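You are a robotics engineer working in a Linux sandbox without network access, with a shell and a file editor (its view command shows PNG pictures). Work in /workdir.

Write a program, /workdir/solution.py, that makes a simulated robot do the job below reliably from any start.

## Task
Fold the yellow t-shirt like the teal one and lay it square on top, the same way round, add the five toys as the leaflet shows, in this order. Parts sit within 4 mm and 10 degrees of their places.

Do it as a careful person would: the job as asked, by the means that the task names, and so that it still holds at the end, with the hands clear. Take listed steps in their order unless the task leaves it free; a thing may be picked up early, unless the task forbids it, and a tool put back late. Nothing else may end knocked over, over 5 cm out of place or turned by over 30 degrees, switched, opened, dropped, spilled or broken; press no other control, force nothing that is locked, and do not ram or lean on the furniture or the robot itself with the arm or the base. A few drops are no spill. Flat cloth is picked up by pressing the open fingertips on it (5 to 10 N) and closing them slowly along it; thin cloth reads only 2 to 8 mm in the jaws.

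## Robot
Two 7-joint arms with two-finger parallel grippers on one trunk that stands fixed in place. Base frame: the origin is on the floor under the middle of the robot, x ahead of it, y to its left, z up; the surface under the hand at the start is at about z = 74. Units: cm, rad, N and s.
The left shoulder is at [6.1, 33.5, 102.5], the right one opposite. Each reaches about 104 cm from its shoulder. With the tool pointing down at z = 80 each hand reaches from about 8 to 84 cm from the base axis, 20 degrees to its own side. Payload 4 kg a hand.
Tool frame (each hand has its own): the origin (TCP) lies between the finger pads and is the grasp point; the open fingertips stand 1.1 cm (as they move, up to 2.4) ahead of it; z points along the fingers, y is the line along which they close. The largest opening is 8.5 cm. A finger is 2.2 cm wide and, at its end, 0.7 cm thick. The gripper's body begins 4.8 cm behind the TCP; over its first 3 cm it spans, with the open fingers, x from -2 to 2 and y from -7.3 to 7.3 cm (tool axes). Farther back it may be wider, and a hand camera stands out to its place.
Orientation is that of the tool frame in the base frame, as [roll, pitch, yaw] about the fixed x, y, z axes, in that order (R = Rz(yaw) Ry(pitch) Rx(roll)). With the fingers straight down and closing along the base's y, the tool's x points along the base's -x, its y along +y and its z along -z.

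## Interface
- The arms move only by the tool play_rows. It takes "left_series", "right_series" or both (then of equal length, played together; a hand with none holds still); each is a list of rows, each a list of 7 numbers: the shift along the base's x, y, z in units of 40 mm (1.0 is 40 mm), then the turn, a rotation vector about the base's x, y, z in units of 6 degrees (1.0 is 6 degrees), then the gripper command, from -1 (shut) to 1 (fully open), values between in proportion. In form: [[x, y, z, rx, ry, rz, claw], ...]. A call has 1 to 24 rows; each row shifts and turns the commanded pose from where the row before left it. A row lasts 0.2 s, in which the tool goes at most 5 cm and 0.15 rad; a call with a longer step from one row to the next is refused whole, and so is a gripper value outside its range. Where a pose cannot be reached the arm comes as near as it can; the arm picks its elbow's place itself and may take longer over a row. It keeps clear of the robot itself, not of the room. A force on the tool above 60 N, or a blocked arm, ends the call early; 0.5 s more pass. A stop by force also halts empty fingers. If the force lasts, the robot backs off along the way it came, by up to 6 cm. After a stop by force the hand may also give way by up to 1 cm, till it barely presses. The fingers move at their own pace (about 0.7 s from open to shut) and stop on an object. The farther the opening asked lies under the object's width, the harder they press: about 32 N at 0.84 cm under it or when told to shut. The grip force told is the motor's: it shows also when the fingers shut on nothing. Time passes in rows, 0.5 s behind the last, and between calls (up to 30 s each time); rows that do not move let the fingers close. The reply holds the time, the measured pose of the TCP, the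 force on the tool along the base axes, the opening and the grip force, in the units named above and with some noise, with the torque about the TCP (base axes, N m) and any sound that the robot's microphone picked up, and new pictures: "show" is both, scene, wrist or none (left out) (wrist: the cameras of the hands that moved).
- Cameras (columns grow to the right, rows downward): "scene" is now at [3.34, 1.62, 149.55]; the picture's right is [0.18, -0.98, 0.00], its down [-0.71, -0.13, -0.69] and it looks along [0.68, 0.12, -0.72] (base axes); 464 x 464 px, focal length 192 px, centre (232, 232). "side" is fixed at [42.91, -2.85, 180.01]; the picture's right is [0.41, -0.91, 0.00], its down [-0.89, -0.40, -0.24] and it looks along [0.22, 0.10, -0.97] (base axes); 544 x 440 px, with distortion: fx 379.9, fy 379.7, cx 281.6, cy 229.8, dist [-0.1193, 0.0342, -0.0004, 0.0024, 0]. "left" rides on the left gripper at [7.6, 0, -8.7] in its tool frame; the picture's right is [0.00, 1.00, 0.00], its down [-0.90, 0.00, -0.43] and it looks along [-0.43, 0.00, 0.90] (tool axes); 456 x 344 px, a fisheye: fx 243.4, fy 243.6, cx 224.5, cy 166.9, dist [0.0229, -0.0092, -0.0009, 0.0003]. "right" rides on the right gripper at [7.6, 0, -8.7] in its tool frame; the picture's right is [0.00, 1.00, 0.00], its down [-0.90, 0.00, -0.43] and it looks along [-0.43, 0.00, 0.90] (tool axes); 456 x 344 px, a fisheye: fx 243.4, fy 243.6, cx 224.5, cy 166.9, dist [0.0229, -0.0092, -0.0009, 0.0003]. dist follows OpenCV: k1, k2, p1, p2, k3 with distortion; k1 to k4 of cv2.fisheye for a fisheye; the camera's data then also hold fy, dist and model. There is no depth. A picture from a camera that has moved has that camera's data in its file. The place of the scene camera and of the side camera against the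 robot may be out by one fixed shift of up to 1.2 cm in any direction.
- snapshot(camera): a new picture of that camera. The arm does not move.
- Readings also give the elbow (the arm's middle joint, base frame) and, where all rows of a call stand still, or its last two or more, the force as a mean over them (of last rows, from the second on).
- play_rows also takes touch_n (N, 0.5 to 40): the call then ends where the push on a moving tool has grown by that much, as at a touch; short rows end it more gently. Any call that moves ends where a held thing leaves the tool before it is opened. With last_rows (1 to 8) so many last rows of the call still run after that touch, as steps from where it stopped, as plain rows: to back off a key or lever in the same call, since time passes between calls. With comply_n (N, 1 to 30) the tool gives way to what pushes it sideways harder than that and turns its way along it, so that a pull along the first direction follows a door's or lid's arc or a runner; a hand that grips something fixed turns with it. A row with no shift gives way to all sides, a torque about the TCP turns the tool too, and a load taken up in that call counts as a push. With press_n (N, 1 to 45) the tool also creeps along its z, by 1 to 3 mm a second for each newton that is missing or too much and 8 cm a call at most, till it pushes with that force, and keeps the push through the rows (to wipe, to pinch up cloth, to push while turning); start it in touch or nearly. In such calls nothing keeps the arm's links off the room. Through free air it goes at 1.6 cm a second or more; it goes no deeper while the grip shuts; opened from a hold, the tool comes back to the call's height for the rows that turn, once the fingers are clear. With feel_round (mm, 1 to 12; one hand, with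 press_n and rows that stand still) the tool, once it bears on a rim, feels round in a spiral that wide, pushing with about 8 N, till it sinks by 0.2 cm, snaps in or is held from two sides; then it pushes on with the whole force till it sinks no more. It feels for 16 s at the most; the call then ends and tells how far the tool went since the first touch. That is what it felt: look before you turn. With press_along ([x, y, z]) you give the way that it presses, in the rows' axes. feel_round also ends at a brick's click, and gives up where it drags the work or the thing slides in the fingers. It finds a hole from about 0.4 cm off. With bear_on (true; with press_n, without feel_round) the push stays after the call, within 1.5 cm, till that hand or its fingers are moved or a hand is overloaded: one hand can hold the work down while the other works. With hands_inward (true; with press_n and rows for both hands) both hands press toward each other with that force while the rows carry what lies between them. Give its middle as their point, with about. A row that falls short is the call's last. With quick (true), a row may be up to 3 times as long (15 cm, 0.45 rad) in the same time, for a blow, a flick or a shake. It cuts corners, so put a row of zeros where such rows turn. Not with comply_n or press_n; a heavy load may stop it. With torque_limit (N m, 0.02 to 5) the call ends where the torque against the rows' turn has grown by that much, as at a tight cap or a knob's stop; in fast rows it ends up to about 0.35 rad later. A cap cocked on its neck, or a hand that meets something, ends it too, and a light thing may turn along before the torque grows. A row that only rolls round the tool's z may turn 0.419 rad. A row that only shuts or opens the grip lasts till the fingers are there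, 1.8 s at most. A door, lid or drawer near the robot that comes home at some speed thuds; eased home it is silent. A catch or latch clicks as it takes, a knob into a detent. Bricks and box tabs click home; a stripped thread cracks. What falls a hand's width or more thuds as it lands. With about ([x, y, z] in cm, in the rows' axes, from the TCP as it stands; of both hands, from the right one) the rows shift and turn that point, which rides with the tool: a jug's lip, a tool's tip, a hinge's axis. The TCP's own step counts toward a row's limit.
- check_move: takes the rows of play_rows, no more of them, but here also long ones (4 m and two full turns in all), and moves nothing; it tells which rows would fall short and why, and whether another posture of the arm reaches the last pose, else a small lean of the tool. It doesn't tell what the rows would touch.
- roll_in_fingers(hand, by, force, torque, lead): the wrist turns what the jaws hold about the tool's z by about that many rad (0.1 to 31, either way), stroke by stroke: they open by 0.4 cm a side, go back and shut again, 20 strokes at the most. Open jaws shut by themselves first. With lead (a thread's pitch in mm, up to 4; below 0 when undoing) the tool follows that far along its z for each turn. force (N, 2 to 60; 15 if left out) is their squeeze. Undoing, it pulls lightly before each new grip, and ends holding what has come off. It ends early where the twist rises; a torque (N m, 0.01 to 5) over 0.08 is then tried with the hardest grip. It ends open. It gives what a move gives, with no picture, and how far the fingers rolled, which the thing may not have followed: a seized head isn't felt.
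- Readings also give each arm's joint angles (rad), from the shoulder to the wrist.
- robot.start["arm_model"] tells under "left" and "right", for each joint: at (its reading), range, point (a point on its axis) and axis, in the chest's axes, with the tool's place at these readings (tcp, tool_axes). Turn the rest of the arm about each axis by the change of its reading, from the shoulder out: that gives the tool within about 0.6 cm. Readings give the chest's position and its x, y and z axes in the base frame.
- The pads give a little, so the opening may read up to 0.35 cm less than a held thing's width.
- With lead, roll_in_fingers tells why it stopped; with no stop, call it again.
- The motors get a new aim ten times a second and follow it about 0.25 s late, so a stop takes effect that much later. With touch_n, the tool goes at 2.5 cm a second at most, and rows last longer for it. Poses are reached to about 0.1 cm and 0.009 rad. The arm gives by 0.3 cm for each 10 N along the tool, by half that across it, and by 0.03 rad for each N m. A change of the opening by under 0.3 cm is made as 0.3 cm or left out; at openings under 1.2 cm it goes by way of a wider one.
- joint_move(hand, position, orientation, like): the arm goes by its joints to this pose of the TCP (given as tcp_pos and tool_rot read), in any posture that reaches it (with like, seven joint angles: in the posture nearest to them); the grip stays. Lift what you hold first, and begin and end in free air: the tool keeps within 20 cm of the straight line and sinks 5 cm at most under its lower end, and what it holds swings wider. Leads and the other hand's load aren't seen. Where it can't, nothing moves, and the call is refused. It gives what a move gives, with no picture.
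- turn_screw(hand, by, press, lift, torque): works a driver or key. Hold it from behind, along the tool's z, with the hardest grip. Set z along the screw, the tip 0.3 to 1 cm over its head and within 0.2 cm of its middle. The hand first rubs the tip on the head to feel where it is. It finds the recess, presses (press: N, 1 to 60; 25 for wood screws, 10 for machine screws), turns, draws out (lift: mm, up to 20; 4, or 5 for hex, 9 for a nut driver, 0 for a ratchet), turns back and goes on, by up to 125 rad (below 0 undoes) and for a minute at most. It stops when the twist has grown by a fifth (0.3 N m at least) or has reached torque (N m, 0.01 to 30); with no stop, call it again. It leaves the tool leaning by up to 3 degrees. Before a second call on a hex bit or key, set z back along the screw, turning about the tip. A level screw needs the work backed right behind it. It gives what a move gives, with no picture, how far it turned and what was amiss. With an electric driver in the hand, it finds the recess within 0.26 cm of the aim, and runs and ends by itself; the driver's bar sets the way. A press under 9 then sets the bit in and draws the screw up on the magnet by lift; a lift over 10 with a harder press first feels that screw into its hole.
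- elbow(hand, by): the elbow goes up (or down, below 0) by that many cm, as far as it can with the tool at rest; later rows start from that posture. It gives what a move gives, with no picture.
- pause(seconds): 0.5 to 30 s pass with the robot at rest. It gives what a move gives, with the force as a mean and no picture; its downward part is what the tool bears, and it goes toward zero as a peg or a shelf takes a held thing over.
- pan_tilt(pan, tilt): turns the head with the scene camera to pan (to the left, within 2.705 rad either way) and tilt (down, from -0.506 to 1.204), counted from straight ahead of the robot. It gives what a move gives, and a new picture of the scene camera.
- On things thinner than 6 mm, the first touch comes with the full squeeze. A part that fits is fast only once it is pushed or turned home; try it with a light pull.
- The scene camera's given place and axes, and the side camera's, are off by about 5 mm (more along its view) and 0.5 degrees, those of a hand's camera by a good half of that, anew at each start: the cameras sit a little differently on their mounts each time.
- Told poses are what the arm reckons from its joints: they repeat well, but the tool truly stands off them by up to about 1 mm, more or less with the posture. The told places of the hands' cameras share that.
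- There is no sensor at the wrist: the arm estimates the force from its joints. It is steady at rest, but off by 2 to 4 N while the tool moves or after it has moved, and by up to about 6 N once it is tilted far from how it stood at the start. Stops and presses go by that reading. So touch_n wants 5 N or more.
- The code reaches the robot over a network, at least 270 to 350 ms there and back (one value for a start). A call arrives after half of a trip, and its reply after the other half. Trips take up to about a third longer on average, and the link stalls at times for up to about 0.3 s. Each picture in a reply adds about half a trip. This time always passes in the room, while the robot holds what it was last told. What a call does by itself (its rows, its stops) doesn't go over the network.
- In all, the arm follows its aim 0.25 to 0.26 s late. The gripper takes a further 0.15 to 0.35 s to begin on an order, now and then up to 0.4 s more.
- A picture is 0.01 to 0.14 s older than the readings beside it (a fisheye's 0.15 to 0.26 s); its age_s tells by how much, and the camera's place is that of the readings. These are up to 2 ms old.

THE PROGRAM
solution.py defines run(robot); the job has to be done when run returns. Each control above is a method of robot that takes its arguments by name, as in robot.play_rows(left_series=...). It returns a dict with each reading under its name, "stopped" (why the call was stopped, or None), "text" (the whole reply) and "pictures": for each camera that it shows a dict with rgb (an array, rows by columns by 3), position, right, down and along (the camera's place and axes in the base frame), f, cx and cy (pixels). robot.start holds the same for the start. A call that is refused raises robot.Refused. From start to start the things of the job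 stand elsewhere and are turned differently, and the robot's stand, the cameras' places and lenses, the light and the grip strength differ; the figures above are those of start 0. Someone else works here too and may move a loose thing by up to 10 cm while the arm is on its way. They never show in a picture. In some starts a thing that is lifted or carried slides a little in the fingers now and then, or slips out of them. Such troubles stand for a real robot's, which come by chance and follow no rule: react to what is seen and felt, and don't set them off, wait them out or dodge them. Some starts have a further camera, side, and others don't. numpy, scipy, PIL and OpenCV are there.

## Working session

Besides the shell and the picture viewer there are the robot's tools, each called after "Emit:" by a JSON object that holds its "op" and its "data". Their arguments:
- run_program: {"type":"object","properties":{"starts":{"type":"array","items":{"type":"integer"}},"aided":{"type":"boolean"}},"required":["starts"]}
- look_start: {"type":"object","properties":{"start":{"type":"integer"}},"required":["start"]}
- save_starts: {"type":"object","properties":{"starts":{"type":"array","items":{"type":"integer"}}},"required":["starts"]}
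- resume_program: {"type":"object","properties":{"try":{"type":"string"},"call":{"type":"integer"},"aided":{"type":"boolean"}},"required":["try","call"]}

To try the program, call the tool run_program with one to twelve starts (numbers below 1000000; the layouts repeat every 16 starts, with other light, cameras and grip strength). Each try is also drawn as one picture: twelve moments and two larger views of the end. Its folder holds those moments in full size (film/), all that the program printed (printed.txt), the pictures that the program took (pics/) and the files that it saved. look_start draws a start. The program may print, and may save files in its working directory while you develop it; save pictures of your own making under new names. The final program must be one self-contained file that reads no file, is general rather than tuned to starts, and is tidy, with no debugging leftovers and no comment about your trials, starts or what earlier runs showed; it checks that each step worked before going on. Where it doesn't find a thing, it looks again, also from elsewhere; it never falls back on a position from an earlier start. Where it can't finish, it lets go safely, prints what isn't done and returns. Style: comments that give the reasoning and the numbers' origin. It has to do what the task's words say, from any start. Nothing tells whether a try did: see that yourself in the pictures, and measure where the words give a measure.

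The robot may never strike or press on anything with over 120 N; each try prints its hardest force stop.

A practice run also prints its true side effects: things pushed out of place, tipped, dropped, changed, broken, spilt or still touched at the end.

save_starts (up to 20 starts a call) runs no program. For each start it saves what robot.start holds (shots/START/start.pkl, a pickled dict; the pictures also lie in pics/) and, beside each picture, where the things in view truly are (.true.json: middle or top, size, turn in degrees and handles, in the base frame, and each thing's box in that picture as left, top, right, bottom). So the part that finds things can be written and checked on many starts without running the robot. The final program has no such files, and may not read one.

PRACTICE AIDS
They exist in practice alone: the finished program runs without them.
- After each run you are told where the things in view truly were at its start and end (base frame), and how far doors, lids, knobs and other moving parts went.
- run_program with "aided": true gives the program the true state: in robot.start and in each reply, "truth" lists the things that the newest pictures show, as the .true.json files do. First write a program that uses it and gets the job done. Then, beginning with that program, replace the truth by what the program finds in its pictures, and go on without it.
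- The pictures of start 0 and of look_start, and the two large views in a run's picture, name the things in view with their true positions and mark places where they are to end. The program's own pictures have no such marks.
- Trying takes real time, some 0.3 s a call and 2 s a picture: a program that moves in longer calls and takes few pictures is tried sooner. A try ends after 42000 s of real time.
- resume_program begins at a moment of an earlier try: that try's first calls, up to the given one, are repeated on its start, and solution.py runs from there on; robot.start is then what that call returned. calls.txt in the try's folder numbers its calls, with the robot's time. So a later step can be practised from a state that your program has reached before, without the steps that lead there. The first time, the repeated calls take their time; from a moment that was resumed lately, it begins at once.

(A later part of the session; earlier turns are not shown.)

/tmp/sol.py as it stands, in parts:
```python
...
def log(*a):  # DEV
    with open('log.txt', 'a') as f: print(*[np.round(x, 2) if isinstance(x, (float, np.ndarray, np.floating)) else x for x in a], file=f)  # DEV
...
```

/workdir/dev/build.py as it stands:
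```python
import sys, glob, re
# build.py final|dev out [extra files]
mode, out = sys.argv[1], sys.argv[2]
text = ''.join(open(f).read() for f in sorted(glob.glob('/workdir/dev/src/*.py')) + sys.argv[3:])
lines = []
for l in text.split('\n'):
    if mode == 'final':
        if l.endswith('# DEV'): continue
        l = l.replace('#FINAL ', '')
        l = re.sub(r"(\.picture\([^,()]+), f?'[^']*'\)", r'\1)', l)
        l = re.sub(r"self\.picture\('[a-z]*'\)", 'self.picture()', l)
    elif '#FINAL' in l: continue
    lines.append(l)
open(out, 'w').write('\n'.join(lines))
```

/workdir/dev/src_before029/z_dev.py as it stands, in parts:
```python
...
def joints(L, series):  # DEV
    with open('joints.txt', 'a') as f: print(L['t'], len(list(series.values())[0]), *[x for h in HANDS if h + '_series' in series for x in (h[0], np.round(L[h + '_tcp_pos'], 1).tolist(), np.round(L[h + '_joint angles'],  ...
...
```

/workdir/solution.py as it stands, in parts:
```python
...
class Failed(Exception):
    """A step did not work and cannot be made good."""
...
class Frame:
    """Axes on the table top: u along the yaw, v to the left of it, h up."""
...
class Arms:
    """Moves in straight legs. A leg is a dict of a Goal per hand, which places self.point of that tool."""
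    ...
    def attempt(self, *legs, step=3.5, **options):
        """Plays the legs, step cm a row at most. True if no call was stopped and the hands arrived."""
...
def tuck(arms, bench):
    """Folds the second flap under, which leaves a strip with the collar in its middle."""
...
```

Emit:
{"op": "run_program", "data": {"starts": [256,257,258,259,260,261,263,264,266,267,268,269]}}

```text
start 256: the program ran to its end; ended at 427 s after 207 calls; force stops 0; side effects: none; picture: runs/030_start256/film.png
truly, at the start (base frame, cm): yellow t-shirt middle [77.9, 41.2, 74.2], its own corners (two of the hem, then the upper outer ends) [[54.2, 25.4, 74.2], [55.4, 58.7, 74.2], [90.2, 66.0, 74.3], [88.5, 15.6, 74.3]], the middle of its top edge [98.1, 40.5, 74.2], 100% lying open; bubble bottle middle [62.8, -26.8, 78.6], turned 46.0 degrees; kaleidoscope middle [76.6, -32.7, 79.2], turned 96.0 degrees; dough tub middle [51.0, -34.8, 77.3], turned 103.0 degrees; sidewalk chalk middle [72.3, -27.2, 78.5], turned -17.0 degrees; bead tube middle [64.9, -35.9, 77.9], turned -39.0 degrees; folded teal t-shirt middle [64.9, -2.3, 75.4], turned -90.0 degrees; gift tray middle [65.0, -5.5, 75.8], turned -90.0 degrees
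truly, at the end (base frame, cm): yellow t-shirt middle [63.5, -2.4, 77.9], its own corners (two of the hem, then the upper outer ends) [[71.0, 0.1, 76.8], [71.7, -4.2, 76.8], [69.0, 2.8, 78.2], [69.1, -8.1, 78.4]], the middle of its top edge [75.4, -2.6, 76.6], 27% lying open; bubble bottle middle [53.7, -17.9, 79.0], turned 47.0 degrees; kaleidoscope middle [59.4, -17.8, 79.6], turned 96.0 degrees; dough tub middle [65.0, -17.7, 77.7], turned 102.0 degrees; sidewalk chalk middle [70.6, -17.8, 78.9], turned -18.0 degrees; bead tube middle [76.2, -17.8, 78.3], turned -39.0 degrees; gift tray middle [65.0, -5.5, 75.8], turned -90.0 degrees; folded teal t-shirt middle [64.9, -2.3, 75.4], turned -90.0 degrees; gift tray leaflet middle [97.6, -9.5, 87.3], turned -102.0 degrees
The yellow shirt lies folded on the teal one.
The five toys are in their holes.

start 257: the program ran to its end; ended at 455 s after 211 calls; force stops 0; side effects: none; picture: runs/030_start257/film.png
truly, at the start (base frame, cm): yellow t-shirt middle [68.3, 42.2, 74.2], its own corners (two of the hem, then the upper outer ends) [[48.4, 21.8, 74.2], [42.6, 54.6, 74.2], [75.2, 69.1, 74.3], [84.0, 19.4, 74.3]], the middle of its top edge [88.3, 45.8, 74.2], 100% lying open; bubble bottle middle [49.7, -26.0, 78.6], turned -110.0 degrees; kaleidoscope middle [56.4, -28.3, 79.2], turned 142.0 degrees; dough tub middle [55.9, -39.9, 77.3], turned -31.0 degrees; sidewalk chalk middle [44.0, -27.5, 78.5], turned -125.0 degrees; bead tube middle [39.0, -38.1, 77.9], turned -78.0 degrees; folded teal t-shirt middle [54.9, -2.3, 75.4], turned -90.0 degrees; gift tray middle [55.0, -5.5, 75.8], turned -90.0 degrees; gift tray leaflet middle [87.0, -12.2, 87.3], turned -101.0 degrees
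truly, at the end (base frame, cm): yellow t-shirt middle [53.3, -1.5, 78.1], its own corners (two of the hem, then the upper outer ends) [[59.2, -1.2, 77.8], [62.5, -8.4, 77.4], [55.1, 2.4, 79.5], [60.8, -5.8, 78.5]], the middle of its top edge [64.4, -1.4, 76.6], 27% lying open; bubble bottle middle [43.8, -17.8, 79.0], turned -110.0 degrees; kaleidoscope middle [49.5, -17.8, 79.6], turned 141.0 degrees; dough tub middle [55.1, -17.8, 77.7], turned -32.0 degrees; sidewalk chalk middle [60.5, -17.8, 78.9], turned -125.0 degrees; bead tube middle [66.3, -17.9, 78.3], turned -79.0 degrees; gift tray middle [55.0, -5.5, 75.8], turned -90.0 degrees; folded teal t-shirt middle [54.9, -2.3, 75.4], turned -90.0 degrees; gift tray leaflet middle [87.0, -12.2, 87.3], turned -101.0 degrees
The yellow shirt lies folded on the teal one.
The five toys are in their holes.

start 258: the program ran to its end; ended at 525 s after 238 calls; force stops 0; side effects: none; picture: runs/030_start258/film.png
truly, at the start (base frame, cm): yellow t-shirt middle [70.1, 43.5, 74.2], its own corners (two of the hem, then the upper outer ends) [[45.9, 28.3, 74.2], [48.0, 61.5, 74.2], [83.1, 68.0, 74.3], [80.0, 17.6, 74.3]], the middle of its top edge [90.3, 42.2, 74.2], 100% lying open; bubble bottle middle [67.3, -29.6, 78.6], turned 159.0 degrees; kaleidoscope middle [72.1, -36.3, 79.2], turned 60.0 degrees; dough tub middle [47.2, -28.9, 77.3], turned 53.0 degrees; sidewalk chalk middle [64.6, -41.2, 78.5], turned 164.0 degrees; bead tube middle [45.0, -38.3, 77.9], turned -122.0 degrees; folded teal t-shirt middle [59.9, -2.3, 75.4], turned -90.0 degrees; gift tray middle [60.0, -5.5, 75.8], turned -90.0 degrees
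truly, at the end (base frame, cm): yellow t-shirt middle [58.3, -4.2, 77.9], its own corners (two of the hem, then the upper outer ends) [[65.8, -0.8, 76.6], [66.2, -12.0, 75.9], [66.0, -0.3, 77.9], [57.6, -5.2, 78.8]], the middle of its top edge [70.0, -3.0, 76.7], 30% lying open; bubble bottle middle [48.8, -17.8, 79.0], turned 159.0 degrees; kaleidoscope middle [54.4, -17.9, 79.6], turned 62.0 degrees; dough tub middle [59.9, -17.7, 77.7], turned 53.0 degrees; sidewalk chalk middle [65.6, -17.7, 78.9], turned 164.0 degrees; bead tube middle [71.3, -17.7, 78.3], turned -122.0 degrees; gift tray middle [60.0, -5.5, 75.8], turned -90.0 degrees; folded teal t-shirt middle [59.9, -2.3, 75.4], turned -90.0 degrees; gift tray leaflet middle [90.9, -13.1, 87.3], turned -76.0 degrees
The yellow shirt lies folded on the teal one.
The five toys are in their holes.

start 259: the program ran to its end; ended at 440 s after 206 calls; force stops 0; side effects: none; picture: runs/030_start259/film.png
truly, at the start (base frame, cm): yellow t-shirt middle [67.3, 39.9, 74.2], its own corners (two of the hem, then the upper outer ends) [[45.5, 21.4, 74.2], [42.9, 54.6, 74.2], [76.8, 65.9, 74.3], [80.7, 15.6, 74.3]], the middle of its top edge [87.5, 41.4, 74.2], 100% lying open; bubble bottle middle [60.3, -37.1, 78.6], turned 83.0 degrees; kaleidoscope middle [53.8, -25.4, 79.2], turned -126.0 degrees; dough tub middle [47.9, -36.4, 77.3], turned -126.0 degrees; sidewalk chalk middle [60.3, -25.9, 78.5], turned -13.0 degrees; bead tube middle [43.6, -27.6, 77.9], turned -107.0 degrees; gift tray middle [55.0, -5.5, 75.8], turned -90.0 degrees; folded teal t-shirt middle [54.9, -2.3, 75.4], turned -90.0 degrees
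truly, at the end (base frame, cm): yellow t-shirt middle [54.2, -1.9, 77.9], its own corners (two of the hem, then the upper outer ends) [[61.0, 0.6, 77.1], [62.8, -7.3, 76.6], [59.5, 2.7, 78.8], [60.8, -4.8, 78.2]], the middle of its top edge [65.8, -1.2, 76.6], 29% lying open; bubble bottle middle [43.8, -17.8, 79.0], turned 83.0 degrees; kaleidoscope middle [49.4, -17.8, 79.6], turned -126.0 degrees; dough tub middle [55.1, -17.8, 77.7], turned -125.0 degrees; sidewalk chalk middle [60.5, -17.9, 78.9], turned -12.0 degrees; bead tube middle [66.1, -17.8, 78.3], turned -106.0 degrees; gift tray middle [55.0, -5.5, 75.8], turned -90.0 degrees; folded teal t-shirt middle [54.9, -2.3, 75.4], turned -90.0 degrees; gift tray leaflet middle [92.8, -10.5, 87.3], turned -88.0 degrees
The yellow shirt lies folded on the teal one.
The five toys are in their holes.

start 260: the program ran to its end; ended at 78 s after 28 calls; force stops 0; side effects: none; picture: runs/030_start260/film.png
truly, at the start (base frame, cm): yellow t-shirt middle [65.6, 42.5, 74.2], its own corners (two of the hem, then the upper outer ends) [[42.8, 25.4, 74.2], [42.1, 58.6, 74.2], [76.5, 68.0, 74.3], [77.7, 17.6, 74.3]], the middle of its top edge [85.9, 43.0, 74.2], 100% lying open; bubble bottle middle [55.7, -39.6, 78.6], turned -25.0 degrees; kaleidoscope middle [64.1, -25.6, 79.2], turned 54.0 degrees; dough tub middle [46.0, -35.2, 77.3], turned 38.0 degrees; sidewalk chalk middle [70.8, -31.2, 78.5], turned 23.0 degrees; bead tube middle [55.1, -27.9, 77.9], turned 155.0 degrees; folded teal t-shirt middle [54.9, -2.3, 75.4], turned -90.0 degrees; gift tray middle [55.0, -5.5, 75.8], turned -90.0 degrees
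truly, at the end (base frame, cm): yellow t-shirt middle [67.3, 30.7, 74.5], its own corners (two of the hem, then the upper outer ends) [[48.4, 38.7, 76.2], [43.6, 26.0, 74.2], [78.3, 33.8, 74.1], [80.7, 45.4, 75.1]], the middle of its top edge [86.9, 26.7, 74.2], 71% lying open; bubble bottle middle [55.7, -39.6, 78.6], turned -25.0 degrees; kaleidoscope middle [64.1, -25.6, 79.2], turned 54.0 degrees; dough tub middle [46.0, -35.2, 77.3], turned 38.0 degrees; sidewalk chalk middle [70.8, -31.2, 78.5], turned 23.0 degrees; bead tube middle [55.1, -27.9, 77.9], turned 155.0 degrees; folded teal t-shirt middle [54.9, -2.3, 75.4], turned -90.0 degrees
Not done: the yellow shirt is not folded onto the teal one, and no toy is in (a move fell short (out of reach)).

start 261: the program ran to its end; ended at 468 s after 225 calls; force stops 0; side effects: none; picture: runs/030_start261/film.png
truly, at the start (base frame, cm): yellow t-shirt middle [72.8, 36.1, 74.2], its own corners (two of the hem, then the upper outer ends) [[50.2, 18.8, 74.2], [49.1, 52.0, 74.2], [83.5, 61.7, 74.3], [85.1, 11.3, 74.3]], the middle of its top edge [93.1, 36.8, 74.2], 100% lying open; bubble bottle middle [75.5, -45.8, 78.6], turned 70.0 degrees; kaleidoscope middle [46.2, -46.8, 79.2], turned 7.0 degrees; dough tub middle [58.5, -46.2, 77.3], turned 87.0 degrees; sidewalk chalk middle [54.5, -39.2, 78.5], turned -77.0 degrees; bead tube middle [73.0, -38.0, 77.9], turned 54.0 degrees; gift tray middle [60.0, -15.5, 75.8], turned -90.0 degrees; folded teal t-shirt middle [59.9, -12.3, 75.4], turned -90.0 degrees
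truly, at the end (base frame, cm): yellow t-shirt middle [59.1, -11.8, 77.9], its own corners (two of the hem, then the upper outer ends) [[66.2, -10.4, 77.4], [67.7, -16.2, 77.0], [63.8, -7.6, 78.7], [65.7, -16.6, 79.1]], the middle of its top edge [70.6, -11.8, 76.6], 27% lying open; bubble bottle middle [48.8, -27.9, 79.0], turned 117.0 degrees; kaleidoscope middle [54.5, -27.7, 79.6], turned 7.0 degrees; dough tub middle [60.1, -27.8, 77.7], turned 88.0 degrees; sidewalk chalk middle [65.6, -27.7, 78.9], turned -77.0 degrees; bead tube middle [71.3, -27.9, 78.3], turned 55.0 degrees; gift tray middle [60.0, -15.5, 75.8], turned -90.0 degrees; folded teal t-shirt middle [59.9, -12.3, 75.4], turned -90.0 degrees; gift tray leaflet middle [90.3, -21.0, 87.3], turned -92.0 degrees
The yellow shirt lies folded on the teal one.
The five toys are in their holes.

start 263: the program ran to its end; ended at 489 s after 229 calls; force stops 0; side effects: none; picture: runs/030_start263/film.png
truly, at the start (base frame, cm): yellow t-shirt middle [67.6, 33.2, 74.2], its own corners (two of the hem, then the upper outer ends) [[45.0, 15.9, 74.2], [44.0, 49.2, 74.2], [78.3, 58.8, 74.3], [79.8, 8.4, 74.3]], the middle of its top edge [87.9, 33.9, 74.2], 100% lying open; bubble bottle middle [54.6, -42.5, 78.6], turned 127.0 degrees; kaleidoscope middle [58.4, -35.6, 79.2], turned 28.0 degrees; dough tub middle [60.9, -50.2, 77.3], turned -94.0 degrees; sidewalk chalk middle [44.7, -46.5, 78.5], turned -154.0 degrees; bead tube middle [77.0, -47.9, 77.9], turned -77.0 degrees; folded teal t-shirt middle [59.9, -12.3, 75.4], turned -90.0 degrees; gift tray middle [60.0, -15.5, 75.8], turned -90.0 degrees; smoke stack middle [79.0, -74.5, 75.5], turned -90.0 degrees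; engine boiler middle [72.0, -81.8, 76.7], turned -84.0 degrees
truly, at the end (base frame, cm): yellow t-shirt middle [58.9, -12.1, 77.9], its own corners (two of the hem, then the upper outer ends) [[65.4, -10.7, 77.2], [66.8, -13.9, 77.0], [63.5, -7.0, 78.8], [65.9, -15.4, 78.7]], the middle of its top edge [70.3, -11.7, 76.6], 28% lying open; bubble bottle middle [48.8, -27.9, 79.0], turned 127.0 degrees; kaleidoscope middle [54.5, -27.9, 79.6], turned 29.0 degrees; dough tub middle [60.1, -27.8, 77.7], turned -95.0 degrees; sidewalk chalk middle [65.5, -27.7, 78.9], turned -152.0 degrees; bead tube middle [71.2, -27.8, 78.3], turned -61.0 degrees; gift tray middle [60.0, -15.5, 75.8], turned -90.0 degrees; folded teal t-shirt middle [59.9, -12.3, 75.4], turned -90.0 degrees; gift tray leaflet middle [97.1, -17.3, 87.3], turned -89.0 degrees
The yellow shirt lies folded on the teal one.
The five toys are in their holes.

start 264: the program ran to its end; ended at 436 s after 206 calls; force stops 0; side effects: none; picture: runs/030_start264/film.png
truly, at the start (base frame, cm): yellow t-shirt middle [66.7, 29.1, 74.2], its own corners (two of the hem, then the upper outer ends) [[42.9, 13.4, 74.2], [44.3, 46.7, 74.2], [79.2, 53.8, 74.3], [77.1, 3.4, 74.3]], the middle of its top edge [87.0, 28.2, 74.2], 100% lying open; bubble bottle middle [53.3, -46.8, 78.6], turned 110.0 degrees; kaleidoscope middle [63.4, -40.4, 79.2], turned -35.0 degrees; dough tub middle [65.3, -48.2, 77.3], turned 132.0 degrees; sidewalk chalk middle [65.1, -34.8, 78.5], turned 180.0 degrees; bead tube middle [46.1, -48.8, 77.9], turned 55.0 degrees; folded teal t-shirt middle [59.9, -12.3, 75.4], turned -90.0 degrees; gift tray middle [60.0, -15.5, 75.8], turned -90.0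 degrees
truly, at the end (base frame, cm): yellow t-shirt middle [59.2, -12.3, 78.0], its own corners (two of the hem, then the upper outer ends) [[65.6, -10.8, 77.5], [66.5, -17.7, 77.3], [64.3, -11.0, 78.3], [66.3, -15.7, 78.4]], the middle of its top edge [70.9, -12.5, 76.6], 29% lying open; bubble bottle middle [48.7, -27.9, 79.0], turned 110.0 degrees; kaleidoscope middle [54.5, -27.8, 79.6], turned -35.0 degrees; dough tub middle [60.1, -27.9, 77.7], turned 132.0 degrees; sidewalk chalk middle [65.6, -27.9, 78.9], turned 179.0 degrees; bead tube middle [71.3, -27.8, 78.3], turned 55.0 degrees; gift tray middle [60.0, -15.5, 75.8], turned -90.0 degrees; folded teal t-shirt middle [59.9, -12.3, 75.4], turned -90.0 degrees; gift tray leaflet middle [93.2, -23.7, 87.3], turned -87.0 degrees
The yellow shirt lies folded on the teal one.
The five toys are in their holes.

start 266: the program ran to its end; ended at 435 s after 206 calls; force stops 0; side effects: none; picture: runs/030_start266/film.png
truly, at the start (base frame, cm): yellow t-shirt middle [65.6, 34.9, 74.2], its own corners (two of the hem, then the upper outer ends) [[44.0, 16.2, 74.2], [41.1, 49.4, 74.2], [74.8, 61.0, 74.3], [79.2, 10.7, 74.3]], the middle of its top edge [85.8, 36.6, 74.2], 100% lying open; bubble bottle middle [43.9, -43.9, 78.6], turned 7.0 degrees; kaleidoscope middle [59.9, -39.1, 79.2], turned -76.0 degrees; dough tub middle [69.2, -39.3, 77.3], turned -31.0 degrees; sidewalk chalk middle [49.1, -33.2, 78.5], turned -129.0 degrees; bead tube middle [55.1, -31.6, 77.9], turned -43.0 degrees; smoke stack middle [74.0, -69.5, 75.5], turned -90.0 degrees; folded teal t-shirt middle [54.9, -7.3, 75.4], turned -90.0 degrees; engine boiler middle [67.0, -76.8, 76.7], turned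 -84.0 degrees; gift tray middle [55.0, -10.5, 75.8], turned -90.0 degrees; engine cab middle [75.0, -77.5, 76.3], turned -98.0 degrees; blue wagon middle [84.0, -76.9, 75.5], turned -94.0 degrees
truly, at the end (base frame, cm): yellow t-shirt middle [54.0, -7.5, 78.0], its own corners (two of the hem, then the upper outer ends) [[60.1, -8.2, 77.3], [60.7, -12.3, 77.3], [59.0, -4.7, 78.3], [61.6, -10.4, 77.5]], the middle of its top edge [65.6, -7.7, 76.6], 29% lying open; bubble bottle middle [43.8, -22.7, 79.0], turned 7.0 degrees; kaleidoscope middle [49.4, -22.8, 79.6], turned -76.0 degrees; dough tub middle [55.0, -22.8, 77.7], turned 14.0 degrees; sidewalk chalk middle [60.5, -22.9, 78.9], turned -129.0 degrees; bead tube middle [66.3, -22.9, 78.3], turned -43.0 degrees; gift tray middle [55.0, -10.5, 75.8], turned -90.0 degrees; folded teal t-shirt middle [54.9, -7.3, 75.4], turned -90.0 degrees; gift tray leaflet middle [91.8, -18.4, 87.3], turned -95.0 degrees
The yellow shirt lies folded on the teal one.
The five toys are in their holes.

start 267: the program ran to its end; ended at 448 s after 211 calls; force stops 0; side effects: none; picture: runs/030_start267/film.png
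truly, at the start (base frame, cm): yellow t-shirt middle [75.4, 28.4, 74.2], its own corners (two of the hem, then the upper outer ends) [[51.4, 13.0, 74.2], [53.1, 46.2, 74.2], [88.2, 53.0, 74.3], [85.6, 2.6, 74.3]], the middle of its top edge [95.7, 27.3, 74.2], 100% lying open; bubble bottle middle [51.1, -45.7, 78.6], turned -57.0 degrees; kaleidoscope middle [71.0, -46.6, 79.2], turned 56.0 degrees; dough tub middle [60.4, -43.6, 77.3], turned -53.0 degrees; sidewalk chalk middle [50.8, -52.1, 78.5], turned -1.0 degrees; bead tube middle [67.7, -55.6, 77.9], turned 83.0 degrees; folded teal t-shirt middle [64.9, -17.3, 75.4], turned -90.0 degrees; gift tray middle [65.0, -20.5, 75.8], turned -90.0 degrees
truly, at the end (base frame, cm): yellow t-shirt middle [63.9, -16.7, 77.9], its own corners (two of the hem, then the upper outer ends) [[70.8, -15.3, 77.1], [70.9, -20.8, 77.2], [69.3, -13.4, 78.5], [71.4, -19.8, 77.8]], the middle of its top edge [75.5, -15.7, 76.6], 29% lying open; bubble bottle middle [53.7, -32.7, 79.0], turned -58.0 degrees; kaleidoscope middle [59.4, -32.7, 79.6], turned 56.0 degrees; dough tub middle [65.1, -32.8, 77.7], turned -53.0 degrees; sidewalk chalk middle [70.6, -32.8, 78.9], turned -1.0 degrees; bead tube middle [76.3, -32.8, 78.3], turned 83.0 degrees; gift tray middle [65.0, -20.5, 75.8], turned -90.0 degrees; folded teal t-shirt middle [64.9, -17.3, 75.4], turned -90.0 degrees; gift tray leaflet middle [97.3, -28.3, 87.3], turned -74.0 degrees
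The yellow shirt lies folded on the teal one.
The five toys are in their holes.

start 268: the program ran to its end; ended at 102 s after 41 calls; force stops 0; side effects: none; picture: runs/030_start268/film.png
truly, at the start (base frame, cm): yellow t-shirt middle [56.4, 43.8, 74.2], its own corners (two of the hem, then the upper outer ends) [[32.2, 28.7, 74.2], [34.4, 61.9, 74.2], [69.5, 68.2, 74.3], [66.2, 17.9, 74.3]], the middle of its top edge [76.6, 42.4, 74.2], 100% lying open; bubble bottle middle [36.9, -30.4, 78.6], turned 52.0 degrees; kaleidoscope middle [43.7, -30.7, 79.2], turned -13.0 degrees; dough tub middle [63.3, -26.4, 77.3], turned -156.0 degrees; sidewalk chalk middle [59.1, -33.3, 78.5], turned 97.0 degrees; bead tube middle [53.4, -26.1, 77.9], turned -117.0 degrees; folded teal t-shirt middle [49.9, -2.3, 75.4], turned -90.0 degrees; gift tray middle [50.0, -5.5, 75.8], turned -90.0 degrees; gift tray leaflet middle [83.8, -14.6, 87.3], turned -102.0 degrees
truly, at the end (base frame, cm): yellow t-shirt middle [68.3, 29.0, 74.7], its own corners (two of the hem, then the upper outer ends) [[47.9, 27.7, 74.2], [43.7, 26.0, 74.2], [76.9, 35.0, 74.1], [82.0, 22.0, 74.5]], the middle of its top edge [87.9, 27.4, 74.2], 49% lying open; bubble bottle middle [36.9, -30.4, 78.6], turned 52.0 degrees; kaleidoscope middle [43.7, -30.7, 79.2], turned -13.0 degrees; dough tub middle [63.3, -26.4, 77.3], turned -156.0 degrees; sidewalk chalk middle [59.1, -33.3, 78.5], turned 97.0 degrees; bead tube middle [53.4, -26.1, 77.9], turned -117.0 degrees; folded teal t-shirt middle [49.9, -2.3, 75.4], turned -90.0 degrees
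Not done: the yellow shirt is not folded onto the teal one, and no toy is in (a move fell short (out of reach)).

start 269: the program ran to its end; ended at 80 s after 29 calls; force stops 0; side effects: none; picture: runs/030_start269/film.png
truly, at the start (base frame, cm): yellow t-shirt middle [59.9, 46.6, 74.2], its own corners (two of the hem, then the upper outer ends) [[37.0, 29.6, 74.2], [36.5, 62.9, 74.2], [71.0, 72.0, 74.3], [71.7, 21.6, 74.3]], the middle of its top edge [80.2, 46.9, 74.2], 100% lying open; bubble bottle middle [72.1, -35.1, 78.6], turned -16.0 degrees; kaleidoscope middle [52.8, -26.3, 79.2], turned -175.0 degrees; dough tub middle [38.7, -28.2, 77.3], turned -15.0 degrees; sidewalk chalk middle [35.4, -34.0, 78.5], turned 68.0 degrees; bead tube middle [59.8, -30.8, 77.9], turned 9.0 degrees; folded teal t-shirt middle [49.9, 2.7, 75.4], turned -90.0 degrees; gift tray middle [50.0, -0.5, 75.8], turned -90.0 degrees
truly, at the end (base frame, cm): yellow t-shirt middle [67.6, 35.5, 74.5], its own corners (two of the hem, then the upper outer ends) [[46.7, 44.9, 75.6], [44.3, 32.3, 74.2], [78.3, 39.3, 74.1], [81.6, 49.6, 75.1]], the middle of its top edge [87.2, 31.3, 74.2], 71% lying open; bubble bottle middle [72.1, -35.1, 78.6], turned -16.0 degrees; kaleidoscope middle [52.8, -26.3, 79.2], turned -175.0 degrees; dough tub middle [38.7, -28.2, 77.3], turned -15.0 degrees; sidewalk chalk middle [35.4, -34.0, 78.5], turned 68.0 degrees; bead tube middle [59.8, -30.8, 77.9], turned 9.0 degrees; folded teal t-shirt middle [49.9, 2.7, 75.4], turned -90.0 degrees
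Not done: the yellow shirt is not folded onto the teal one, and no toy is in (a move fell short (out of reach)).
```

```bash
cd /workdir; for n in 260 268 269; do echo "== $n"; tail -14 runs/030_start$n/calls.txt | tr '\n' ';' | cut -c1-600; echo; ls runs/030_start$n runs/030_start$n/pics | tr '\n' ' ' | cut -c1-700; echo; done
```

```text
== 260
15 34.8 s play_rows;16 45.2 s play_rows;17 47.3 s play_rows;18 50.9 s play_rows;19 55.9 s play_rows;20 56.2 s snapshot;21 59.3 s play_rows;22 62.7 s play_rows;23 66.0 s play_rows;24 66.3 s snapshot;25 66.8 s check_move;26 70.2 s play_rows;27 73.8 s play_rows;28 77.8 s play_rows;

runs/030_start260: calls.txt film film.png pics printed.txt solution.py  runs/030_start260/pics: 000_left.json 000_left.png 000_right.json 000_right.png 000_scene.json 000_scene.png 000_side.json 000_side.png 007_right.json 007_right.png 011_left.json 011_left.png 016_left.json 016_left.png 017_right.json 017_right.png 026_left.json 026_left.png 032_left.json 032_left.png 

== 268
28 66.2 s check_move;29 68.9 s play_rows;30 72.1 s play_rows;31 73.3 s play_rows;32 73.6 s snapshot;33 74.1 s snapshot;34 75.5 s play_rows;35 77.0 s play_rows;36 85.1 s play_rows;37 86.7 s play_rows;38 91.2 s play_rows;39 96.3 s play_rows;40 99.9 s play_rows;41 102.3 s play_rows;

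runs/030_start268: calls.txt film film.png pics printed.txt solution.py  runs/030_start268/pics: 000_left.json 000_left.png 000_right.json 000_right.png 000_scene.json 000_scene.png 000_side.json 000_side.png 007_right.json 007_right.png 011_left.json 011_left.png 016_left.json 016_left.png 017_right.json 017_right.png 028_left.json 028_left.png 036_left.json 036_left.png 043_left.json 043_left.png 044_right.json 044_right.png 

== 269
16 46.9 s play_rows;17 49.1 s play_rows;18 52.9 s play_rows;19 58.0 s play_rows;20 58.4 s snapshot;21 61.6 s play_rows;22 65.1 s play_rows;23 68.0 s play_rows;24 68.4 s snapshot;25 68.9 s check_move;26 69.3 s check_move;27 72.2 s play_rows;28 75.3 s play_rows;29 79.6 s play_rows;

runs/030_start269: calls.txt film film.png pics printed.txt solution.py  runs/030_start269/pics: 000_left.json 000_left.png 000_right.json 000_right.png 000_scene.json 000_scene.png 000_side.json 000_side.png 007_right.json 007_right.png 011_left.json 011_left.png 016_left.json 016_left.png 017_right.json 017_right.png 028_left.json 028_left.png 033_left.json 033_left.png 
```

View /workdir/runs/030_start260/film.png

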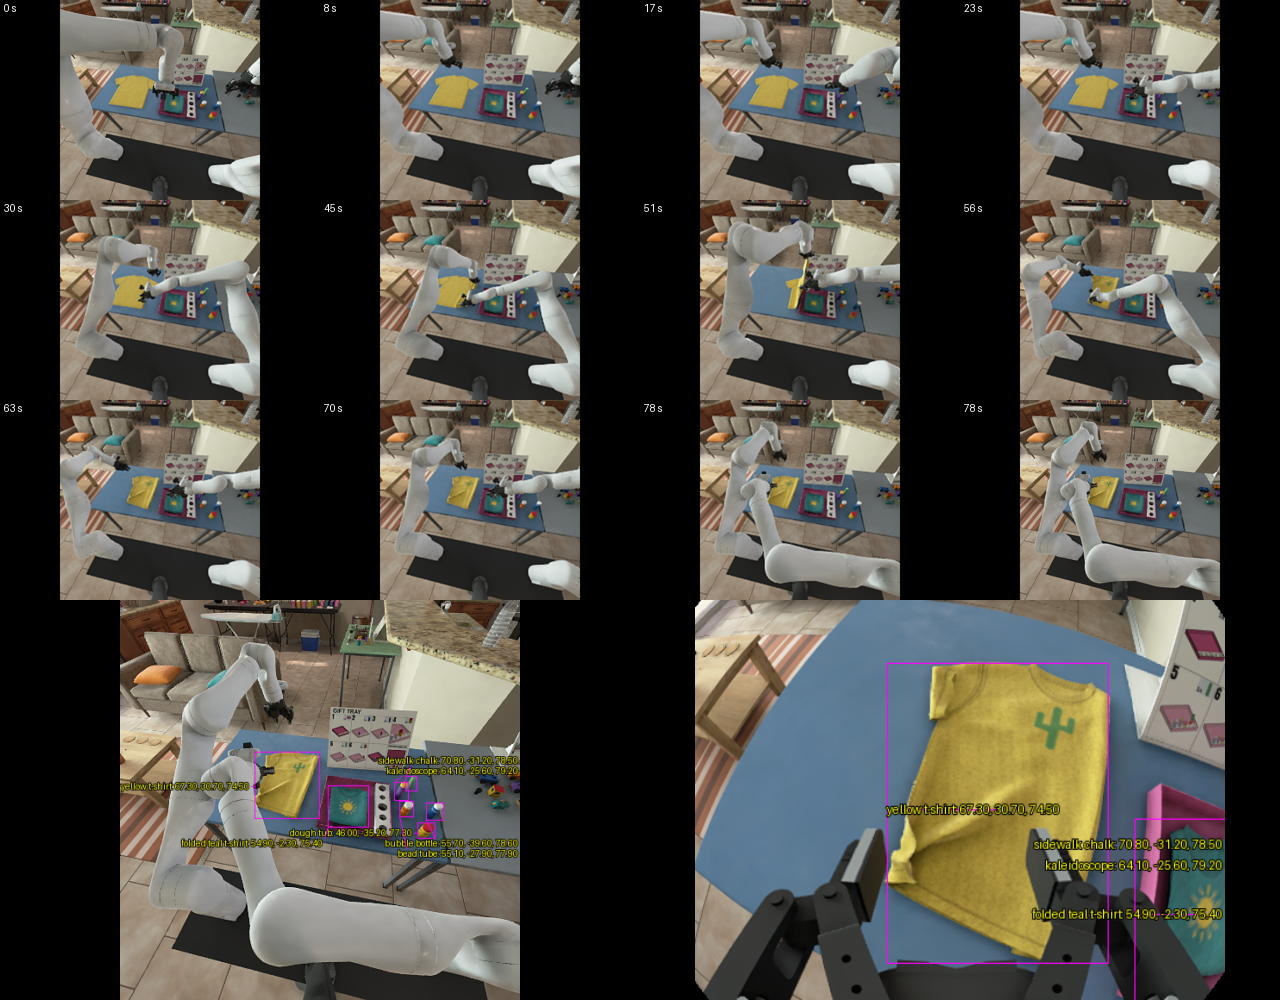

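```bash
cd /workdir && cat > dev/x_r2.py <<'EOF'
def run(robot):
    arms = Arms(robot); bench = Frame((46.5, 19.2))
    joints(arms.now, {'left_series': [], 'right_series': []})
    real = arms.move; moves = []
    def move(*legs, **o):
        moves.append(legs); real(*legs, **o)
    arms.move = move
    def stop(*a): raise Failed('hover reached')
    globals()['has_moved'] = stop
    try: tuck(arms, bench)
    except Failed as e:
        log('FAILED', e); log(arms.now['text']); joints(arms.now, {'left_series': [], 'right_series': []})
        legs = moves[-1]
        log('again', arms.attempt(*legs), [l for l in arms.now['text'].split('\n') if 'row' in l])
        for hand, by in (('left', 10), ('left', -20), ('right', 10), ('right', -20)):
            arms.now = robot.elbow(hand=hand, by=by); log(hand, by, arms.now['text'].split('\n')[:2], arms.now[hand + '_elbow'])
            log('again', arms.attempt(*legs), [l for l in arms.now['text'].split('\n') if 'row' in l]); joints(arms.now, {'left_series': [], 'right_series': []})
EOF
python3 dev/build.py dev solution.py dev/x_r2.py
```

```text
(no output)
```

Emit:
{"op": "resume_program", "data": {"try": "030_start260", "call": 23}}

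```text
start 260: the program ran to its end; ended at 97 s after 18 calls; force stops 0; side effects: none; picture: runs/031_start260/film.png
truly, at the start (base frame, cm): yellow t-shirt middle [65.6, 42.5, 74.2], its own corners (two of the hem, then the upper outer ends) [[42.8, 25.4, 74.2], [42.1, 58.6, 74.2], [76.5, 68.0, 74.3], [77.7, 17.6, 74.3]], the middle of its top edge [85.9, 43.0, 74.2], 100% lying open; bubble bottle middle [55.7, -39.6, 78.6], turned -25.0 degrees; kaleidoscope middle [64.1, -25.6, 79.2], turned 54.0 degrees; dough tub middle [46.0, -35.2, 77.3], turned 38.0 degrees; sidewalk chalk middle [70.8, -31.2, 78.5], turned 23.0 degrees; bead tube middle [55.1, -27.9, 77.9], turned 155.0 degrees; folded teal t-shirt middle [54.9, -2.3, 75.4], turned -90.0 degrees; gift tray middle [55.0, -5.5, 75.8], turned -90.0 degrees
truly, at the end (base frame, cm): yellow t-shirt middle [67.3, 30.7, 74.5], its own corners (two of the hem, then the upper outer ends) [[48.4, 38.7, 76.2], [43.6, 26.0, 74.2], [78.3, 33.8, 74.1], [80.7, 45.4, 75.1]], the middle of its top edge [86.9, 26.7, 74.2], 71% lying open; bubble bottle middle [55.7, -39.6, 78.6], turned -25.0 degrees; kaleidoscope middle [64.1, -25.6, 79.2], turned 54.0 degrees; dough tub middle [46.0, -35.2, 77.3], turned 38.0 degrees; sidewalk chalk middle [70.8, -31.2, 78.5], turned 23.0 degrees; bead tube middle [55.1, -27.9, 77.9], turned 155.0 degrees; folded teal t-shirt middle [54.9, -2.3, 75.4], turned -90.0 degrees; gift tray leaflet middle [90.3, -8.2, 87.3], turned -85.0 degrees
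```

```bash
cd /workdir; cut -c1-420 runs/031_start260/log.txt; cut -c1-330 runs/031_start260/joints.txt
```

```text
flipped True [40.   7.6] 0.2 0.43 [ 0.53 -1.14]
heading 15 slack 2.7 shift 0.75
FAILED hover reached
t: 76.4
left_tcp_pos: [84.5, 35.67, 80.63]
left_tool_rot: [-3.14, -0.345, 0.002]
left_ft_force: [0.7, 0.7, -0.2]
left_moment: [-0.14, 0.06, -0.04]
left_opening: 3.95
left_grip_force: 0.2
left_joint angles: [-0.122, 1.162, -0.265, 0.749, 0.286, 0.909, -0.082]
left_elbow: [44.19, 38.3, 119.41]
right_tcp_pos: [48.64, 35.82, 80.48]
right_tool_rot: [3.136, -0.84, 0.262]
right_ft_force: [-1.7, -0.6, 1.2]
right_moment: [-0.14, -0.04, -0.21]
right_opening: 4.76
right_grip_force: 0.1
right_joint angles: [1.663, 1.518, 1.44, 0.939, -0.944, 0.784, -0.702]
right_elbow: [3.17, 9.0, 104.11]
left joints allow a turn about the tool's z of: [3.316, -3.316]
right joints allow a turn about the tool's z of: [2.443, -4.538]
chest position: [-0.0, -0.01, 102.48]
chest axes: [[1.0, 0.0, 0.0001], [0.0, 1.0, 0.0], [-0.0001, 0.0, 1.0]]
head pan, tilt: [0.185, 0.929]
again True []
left 10 ['t: 79.9', 'left_tcp_pos: [84.33, 35.71, 80.62]'] [44.22, 35.91, 120.0]
again True []
left -20 ['t: 86.2', 'left_tcp_pos: [84.41, 35.63, 80.58]'] [45.6, 47.08, 101.59]
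again True []
right 10 ['t: 90.3', 'left_tcp_pos: [84.42, 35.74, 80.71]'] [8.38, 7.5, 113.7]
again True []
right -20 ['t: 95.1', 'left_tcp_pos: [84.41, 35.73, 80.6]'] [3.18, 8.89, 99.2]
again True []
66.0 0 l [62.6, 29.5, 104.9] [-0.16, 0.35, -0.34, 1.54, 0.22, 0.84, -0.24] [20.0, 36.0, 142.0] [0.5, 0.4, -0.6] r [48.2, 2.4, 96.4] [-0.37, 0.71, -1.11, 2.03, 0.44, 0.06, 0.4] [31.0, -44.0, 135.0] [-2.3, -0.9, 1.1] 
67.1 1 r [48.2, 2.1, 96.4] [-0.39, 0.72, -1.12, 2.03, 0.44, 0.07, 0.4] [31.0, -44.0, 135.0] [-2.0, -1.0, -0.3] 
68.0 1 l [62.7, 29.2, 104.9] [-0.14, 0.36, -0.33, 1.52, 0.24, 0.87, -0.26] [20.0, 36.0, 142.0] [0.4, 0.3, -0.4] 
71.4 9 l [84.4, 35.6, 86.7] [-0.12, 1.09, -0.27, 0.71, 0.25, 1.01, -0.05] [43.0, 38.0, 122.0] [0.1, -0.3, 0.2] 
75.2 10 r [48.7, 34.6, 86.8] [1.7, 1.4, 1.43, 1.05, -0.97, 0.77, -0.52] [2.0, 8.0, 109.0] [-3.5, -0.6, -0.7] 
76.4 2 l [84.5, 35.7, 80.6] [-0.12, 1.16, -0.26, 0.75, 0.29, 0.91, -0.08] [44.0, 38.0, 119.0] [0.7, 0.7, -0.2] r [48.6, 35.8, 80.5] [1.66, 1.52, 1.44, 0.94, -0.94, 0.78, -0.7] [3.0, 9.0, 104.0] [-1.7, -0.6, 1.2] 
76.4 0 l [84.5, 35.7, 80.6] [-0.12, 1.16, -0.26, 0.75, 0.29, 0.91, -0.08] [44.0, 38.0, 119.0] [0.7, 0.7, -0.2] r [48.6, 35.8, 80.5] [1.66, 1.52, 1.44, 0.94, -0.94, 0.78, -0.7] [3.0, 9.0, 104.0] [-1.7, -0.6, 1.2] 
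78.2 1 l [84.4, 35.8, 80.6] [-0.12, 1.16, -0.26, 0.75, 0.29, 0.91, -0.08] [44.0, 38.0, 120.0] [0.5, 0.6, -1.2] r [48.7, 35.9, 80.4] [1.66, 1.51, 1.43, 0.95, -0.95, 0.77, -0.68] [3.0, 9.0, 104.0] [-1.1, -1.0, -0.1] 
81.0 1 l [84.4, 35.6, 80.6] [-0.06, 1.14, -0.06, 0.78, 0.06, 0.88, 0.01] [44.0, 36.0, 120.0] [0.3, 1.5, -0.6] r [48.7, 35.9, 80.5] [1.66, 1.51, 1.43, 0.95, -0.95, 0.77, -0.69] [3.0, 9.0, 104.0] [-1.2, -0.9, -1.0] 
81.0 0 l [84.4, 35.6, 80.6] [-0.06, 1.14, -0.06, 0.78, 0.06, 0.88, 0.01] [44.0, 36.0, 120.0] [0.3, 1.5, -0.6] r [48.7, 35.9, 80.5] [1.66, 1.51, 1.43, 0.95, -0.95, 0.77, -0.69] [3.0, 9.0, 104.0] [-1.2, -0.9, -1.0] 
87.2 1 l [84.4, 35.8, 80.7] [-0.31, 1.6, -1.97, 0.75, 2.03, 1.49, -0.39] [46.0, 47.0, 102.0] [0.6, 0.7, -1.0] r [48.7, 35.8, 80.4] [1.66, 1.52, 1.44, 0.94, -0.95, 0.78, -0.7] [3.0, 9.0, 104.0] [-1.6, 0.0, -0.7] 
87.2 0 l [84.4, 35.8, 80.7] [-0.31, 1.6, -1.97, 0.75, 2.03, 1.49, -0.39] [46.0, 47.0, 102.0] [0.6, 0.7, -1.0] r [48.7, 35.8, 80.4] [1.66, 1.52, 1.44, 0.94, -0.95, 0.78, -0.7] [3.0, 9.0, 104.0] [-1.6, 0.0, -0.7] 
91.3 1 l [84.4, 35.7, 80.6] [-0.3, 1.6, -1.97, 0.73, 2.02, 1.49, -0.38] [46.0, 47.0, 102.0] [0.6, 1.1, -0.8] r [48.7, 35.8, 80.4] [1.53, 1.29, 0.78, 0.93, 0.03, 0.62, -1.19] [8.0, 8.0, 114.0] [-1.0, 0.2, 1.6] 
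91.3 0 l [84.4, 35.7, 80.6] [-0.3, 1.6, -1.97, 0.73, 2.02, 1.49, -0.38] [46.0, 47.0, 102.0] [0.6, 1.1, -0.8] r [48.7, 35.8, 80.4] [1.53, 1.29, 0.78, 0.93, 0.03, 0.62, -1.19] [8.0, 8.0, 114.0] [-1.0, 0.2, 1.6] 
96.8 1 l [84.4, 35.7, 80.8] [-0.31, 1.6, -1.97, 0.75, 2.02, 1.48, -0.38] [46.0, 47.0, 102.0] [-0.1, 1.7, -1.9] r [48.7, 35.9, 80.5] [1.67, 1.63, 1.71, 0.95, -1.26, 0.91, -0.6] [3.0, 9.0, 99.0] [-1.9, 0.7, -1.0] 
96.8 0 l [84.4, 35.7, 80.8] [-0.31, 1.6, -1.97, 0.75, 2.02, 1.48, -0.38] [46.0, 47.0, 102.0] [-0.1, 1.7, -1.9] r [48.7, 35.9, 80.5] [1.67, 1.63, 1.71, 0.95, -1.26, 0.91, -0.6] [3.0, 9.0, 99.0] [-1.9, 0.7, -1.0] 
```

```bash
cd /workdir && cat dev/shear.py | head -40; cat dev/lib2.py | head -20
```

```text
import sys,os,pickle; sys.path.insert(0,'/workdir/dev')
from stage2 import *
def get(d):
    if glob.glob(d+'/s0*.pkl'):
        f=lambda *t:next((S.Picture(pickle.load(open(g[-1],'rb'))['pic']) for x in t if (g:=sorted(glob.glob(f'{d}/s0*_{x}_*.pkl')))),None)
        if glob.glob(d+'/s0*_bench_*.pkl'):
            b=sorted(glob.glob(d+'/s0*_bench_*.pkl')); L=lambda x:S.Picture(pickle.load(open(x,'rb'))['pic'])
            e=sorted(glob.glob(d+'/s0*_end_*.pkl')); return dict(flip=L(b[1]),tuck=L(b[-1]),end=L(e[int(os.environ.get('END',0))]) if e else None)
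        return dict(flip=f('flip'),tuck=f('tuck'),end=f('end'))
    return {k:(pic(v) if v else None) for k,v in stages(d).items()}
def cactus(p,frame,ur,vr,h):
    plan=S.Plan(frame,ur,vr,h,0.1); y=S.largest_patch(plan.of(p,p.colour('yellow'))>0.5); g=S.largest_patch(y&(plan.of(p,p.colour('green'))>0.5))
    q=frame.local(plan.points[g])[:,:2]; c=q.mean(0); lo,hi=np.percentile(q[:,0],[0.5,99.5])
    a=q[q[:,0]<lo+2].mean(0); b=q[q[:,0]>hi-1.2].mean(0); return c,np.degrees(np.arctan2(b[1]-a[1],b[0]-a[0]))
def slope(v,e,v0,v1):
    k=(v>v0)&(v<v1); return -np.degrees(np.arctan(np.polyfit(v[k],e[k],1)[0]))
def measure(d):
    n=int(d.split('start')[1]); t=TRAYS[n%16]; pile=S.Frame((t[0]-0.1,t[1]+3.2)); P=get(d)
    if P['end'] is None or P['tuck'] is None: return None
    bench=S.Frame((max(pile.origin[0]-17,46.5),pile.origin[1]+21.5)); r={}
    s=S.Outline(P['flip'],bench,(-10,52),(-10,42),0.7); R=s.side(s.right,s.neck[0]-38,s.neck[0]-4); r['f_right']=s.neck[1]-R(s.neck[0]-5); r['f_yaw']=np.degrees(R[1]); r['f_hem']=slope(s.v,s.near,R(2)+2,R(2)+15)
    s=S.Outline(P['tuck'],bench,(-10,52),(-12,36),0.9); nu,nv=s.neck
    L,R=(s.side(e,nu-33,nu-5) for e in (s.left,s.right)); M=(L+R)/2; yaw=np.degrees(M[1])
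    r.update(yaw=yaw,off=nv-M(nu),wid=(L-R)(nu-21),taper=(L-R)(nu-5)-(L-R)(nu-37),hem=slope(s.v,s.near,R(0)+1.5,L(0)-1.5)-yaw)
    tips=[(s.far[k].max(),s.v[k][s.far[k].argmax()]) for k in (abs(s.v-nv-5.5)<1.2,abs(s.v-nv+5.5)<1.2)]
    r['tips']=-np.degrees((tips[0][0]-tips[1][0])/11)-yaw
    c,a=cactus(P['tuck'],bench,(10,45),(-12,36),0.9); r['cac']=a-yaw; r['coff']=c[1]-M(c[0]); r['len']=nu-np.interp(M(0),s.v,s.near)
    s=S.Outline(P['end'],pile,(-20,20),(-18,18),4.8); c,a=cactus(P['end'],pile,(-14,14),(-14,14),5.5)
    L,R=(s.side(e,-9,7) for e in (s.left,s.right))
    r.update(Ecac=a,Eneck=s.neck[1],Eneck_u=s.neck[0],EL=np.degrees(L[1]),ER=np.degrees(R[1]),Enear=slope(s.v,s.near,-6,6),Emid=(L+R)(-9)/2,Ewn=(L-R)(-9),Ewf=(L-R)(7),Eu=np.median(s.near))
    r['Erel']=s.neck[1]-(s.left.max()+s.right.min())/2
    return r
if __name__=='__main__':
    rows=[]
    for run in sys.argv[1:]:
        for d in sorted(glob.glob(f'/workdir/runs/{run}_*')):
            try: r=measure(d)
            except Exception as e: print(d,e); continue
            if r is None: continue
            if not rows: print(' '*8+' '.join(f'{k[:6]:>6}' for k in r))
import sys,json,glob,cv2,numpy as np
sys.path.insert(0,'/workdir')
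import solution as S
def data(f):
    d=json.load(open(f[:-4]+'.json')); d['rgb']=cv2.imread(f)[:,:,::-1].copy(); return d
def pic(f): return S.Picture(data(f))
```

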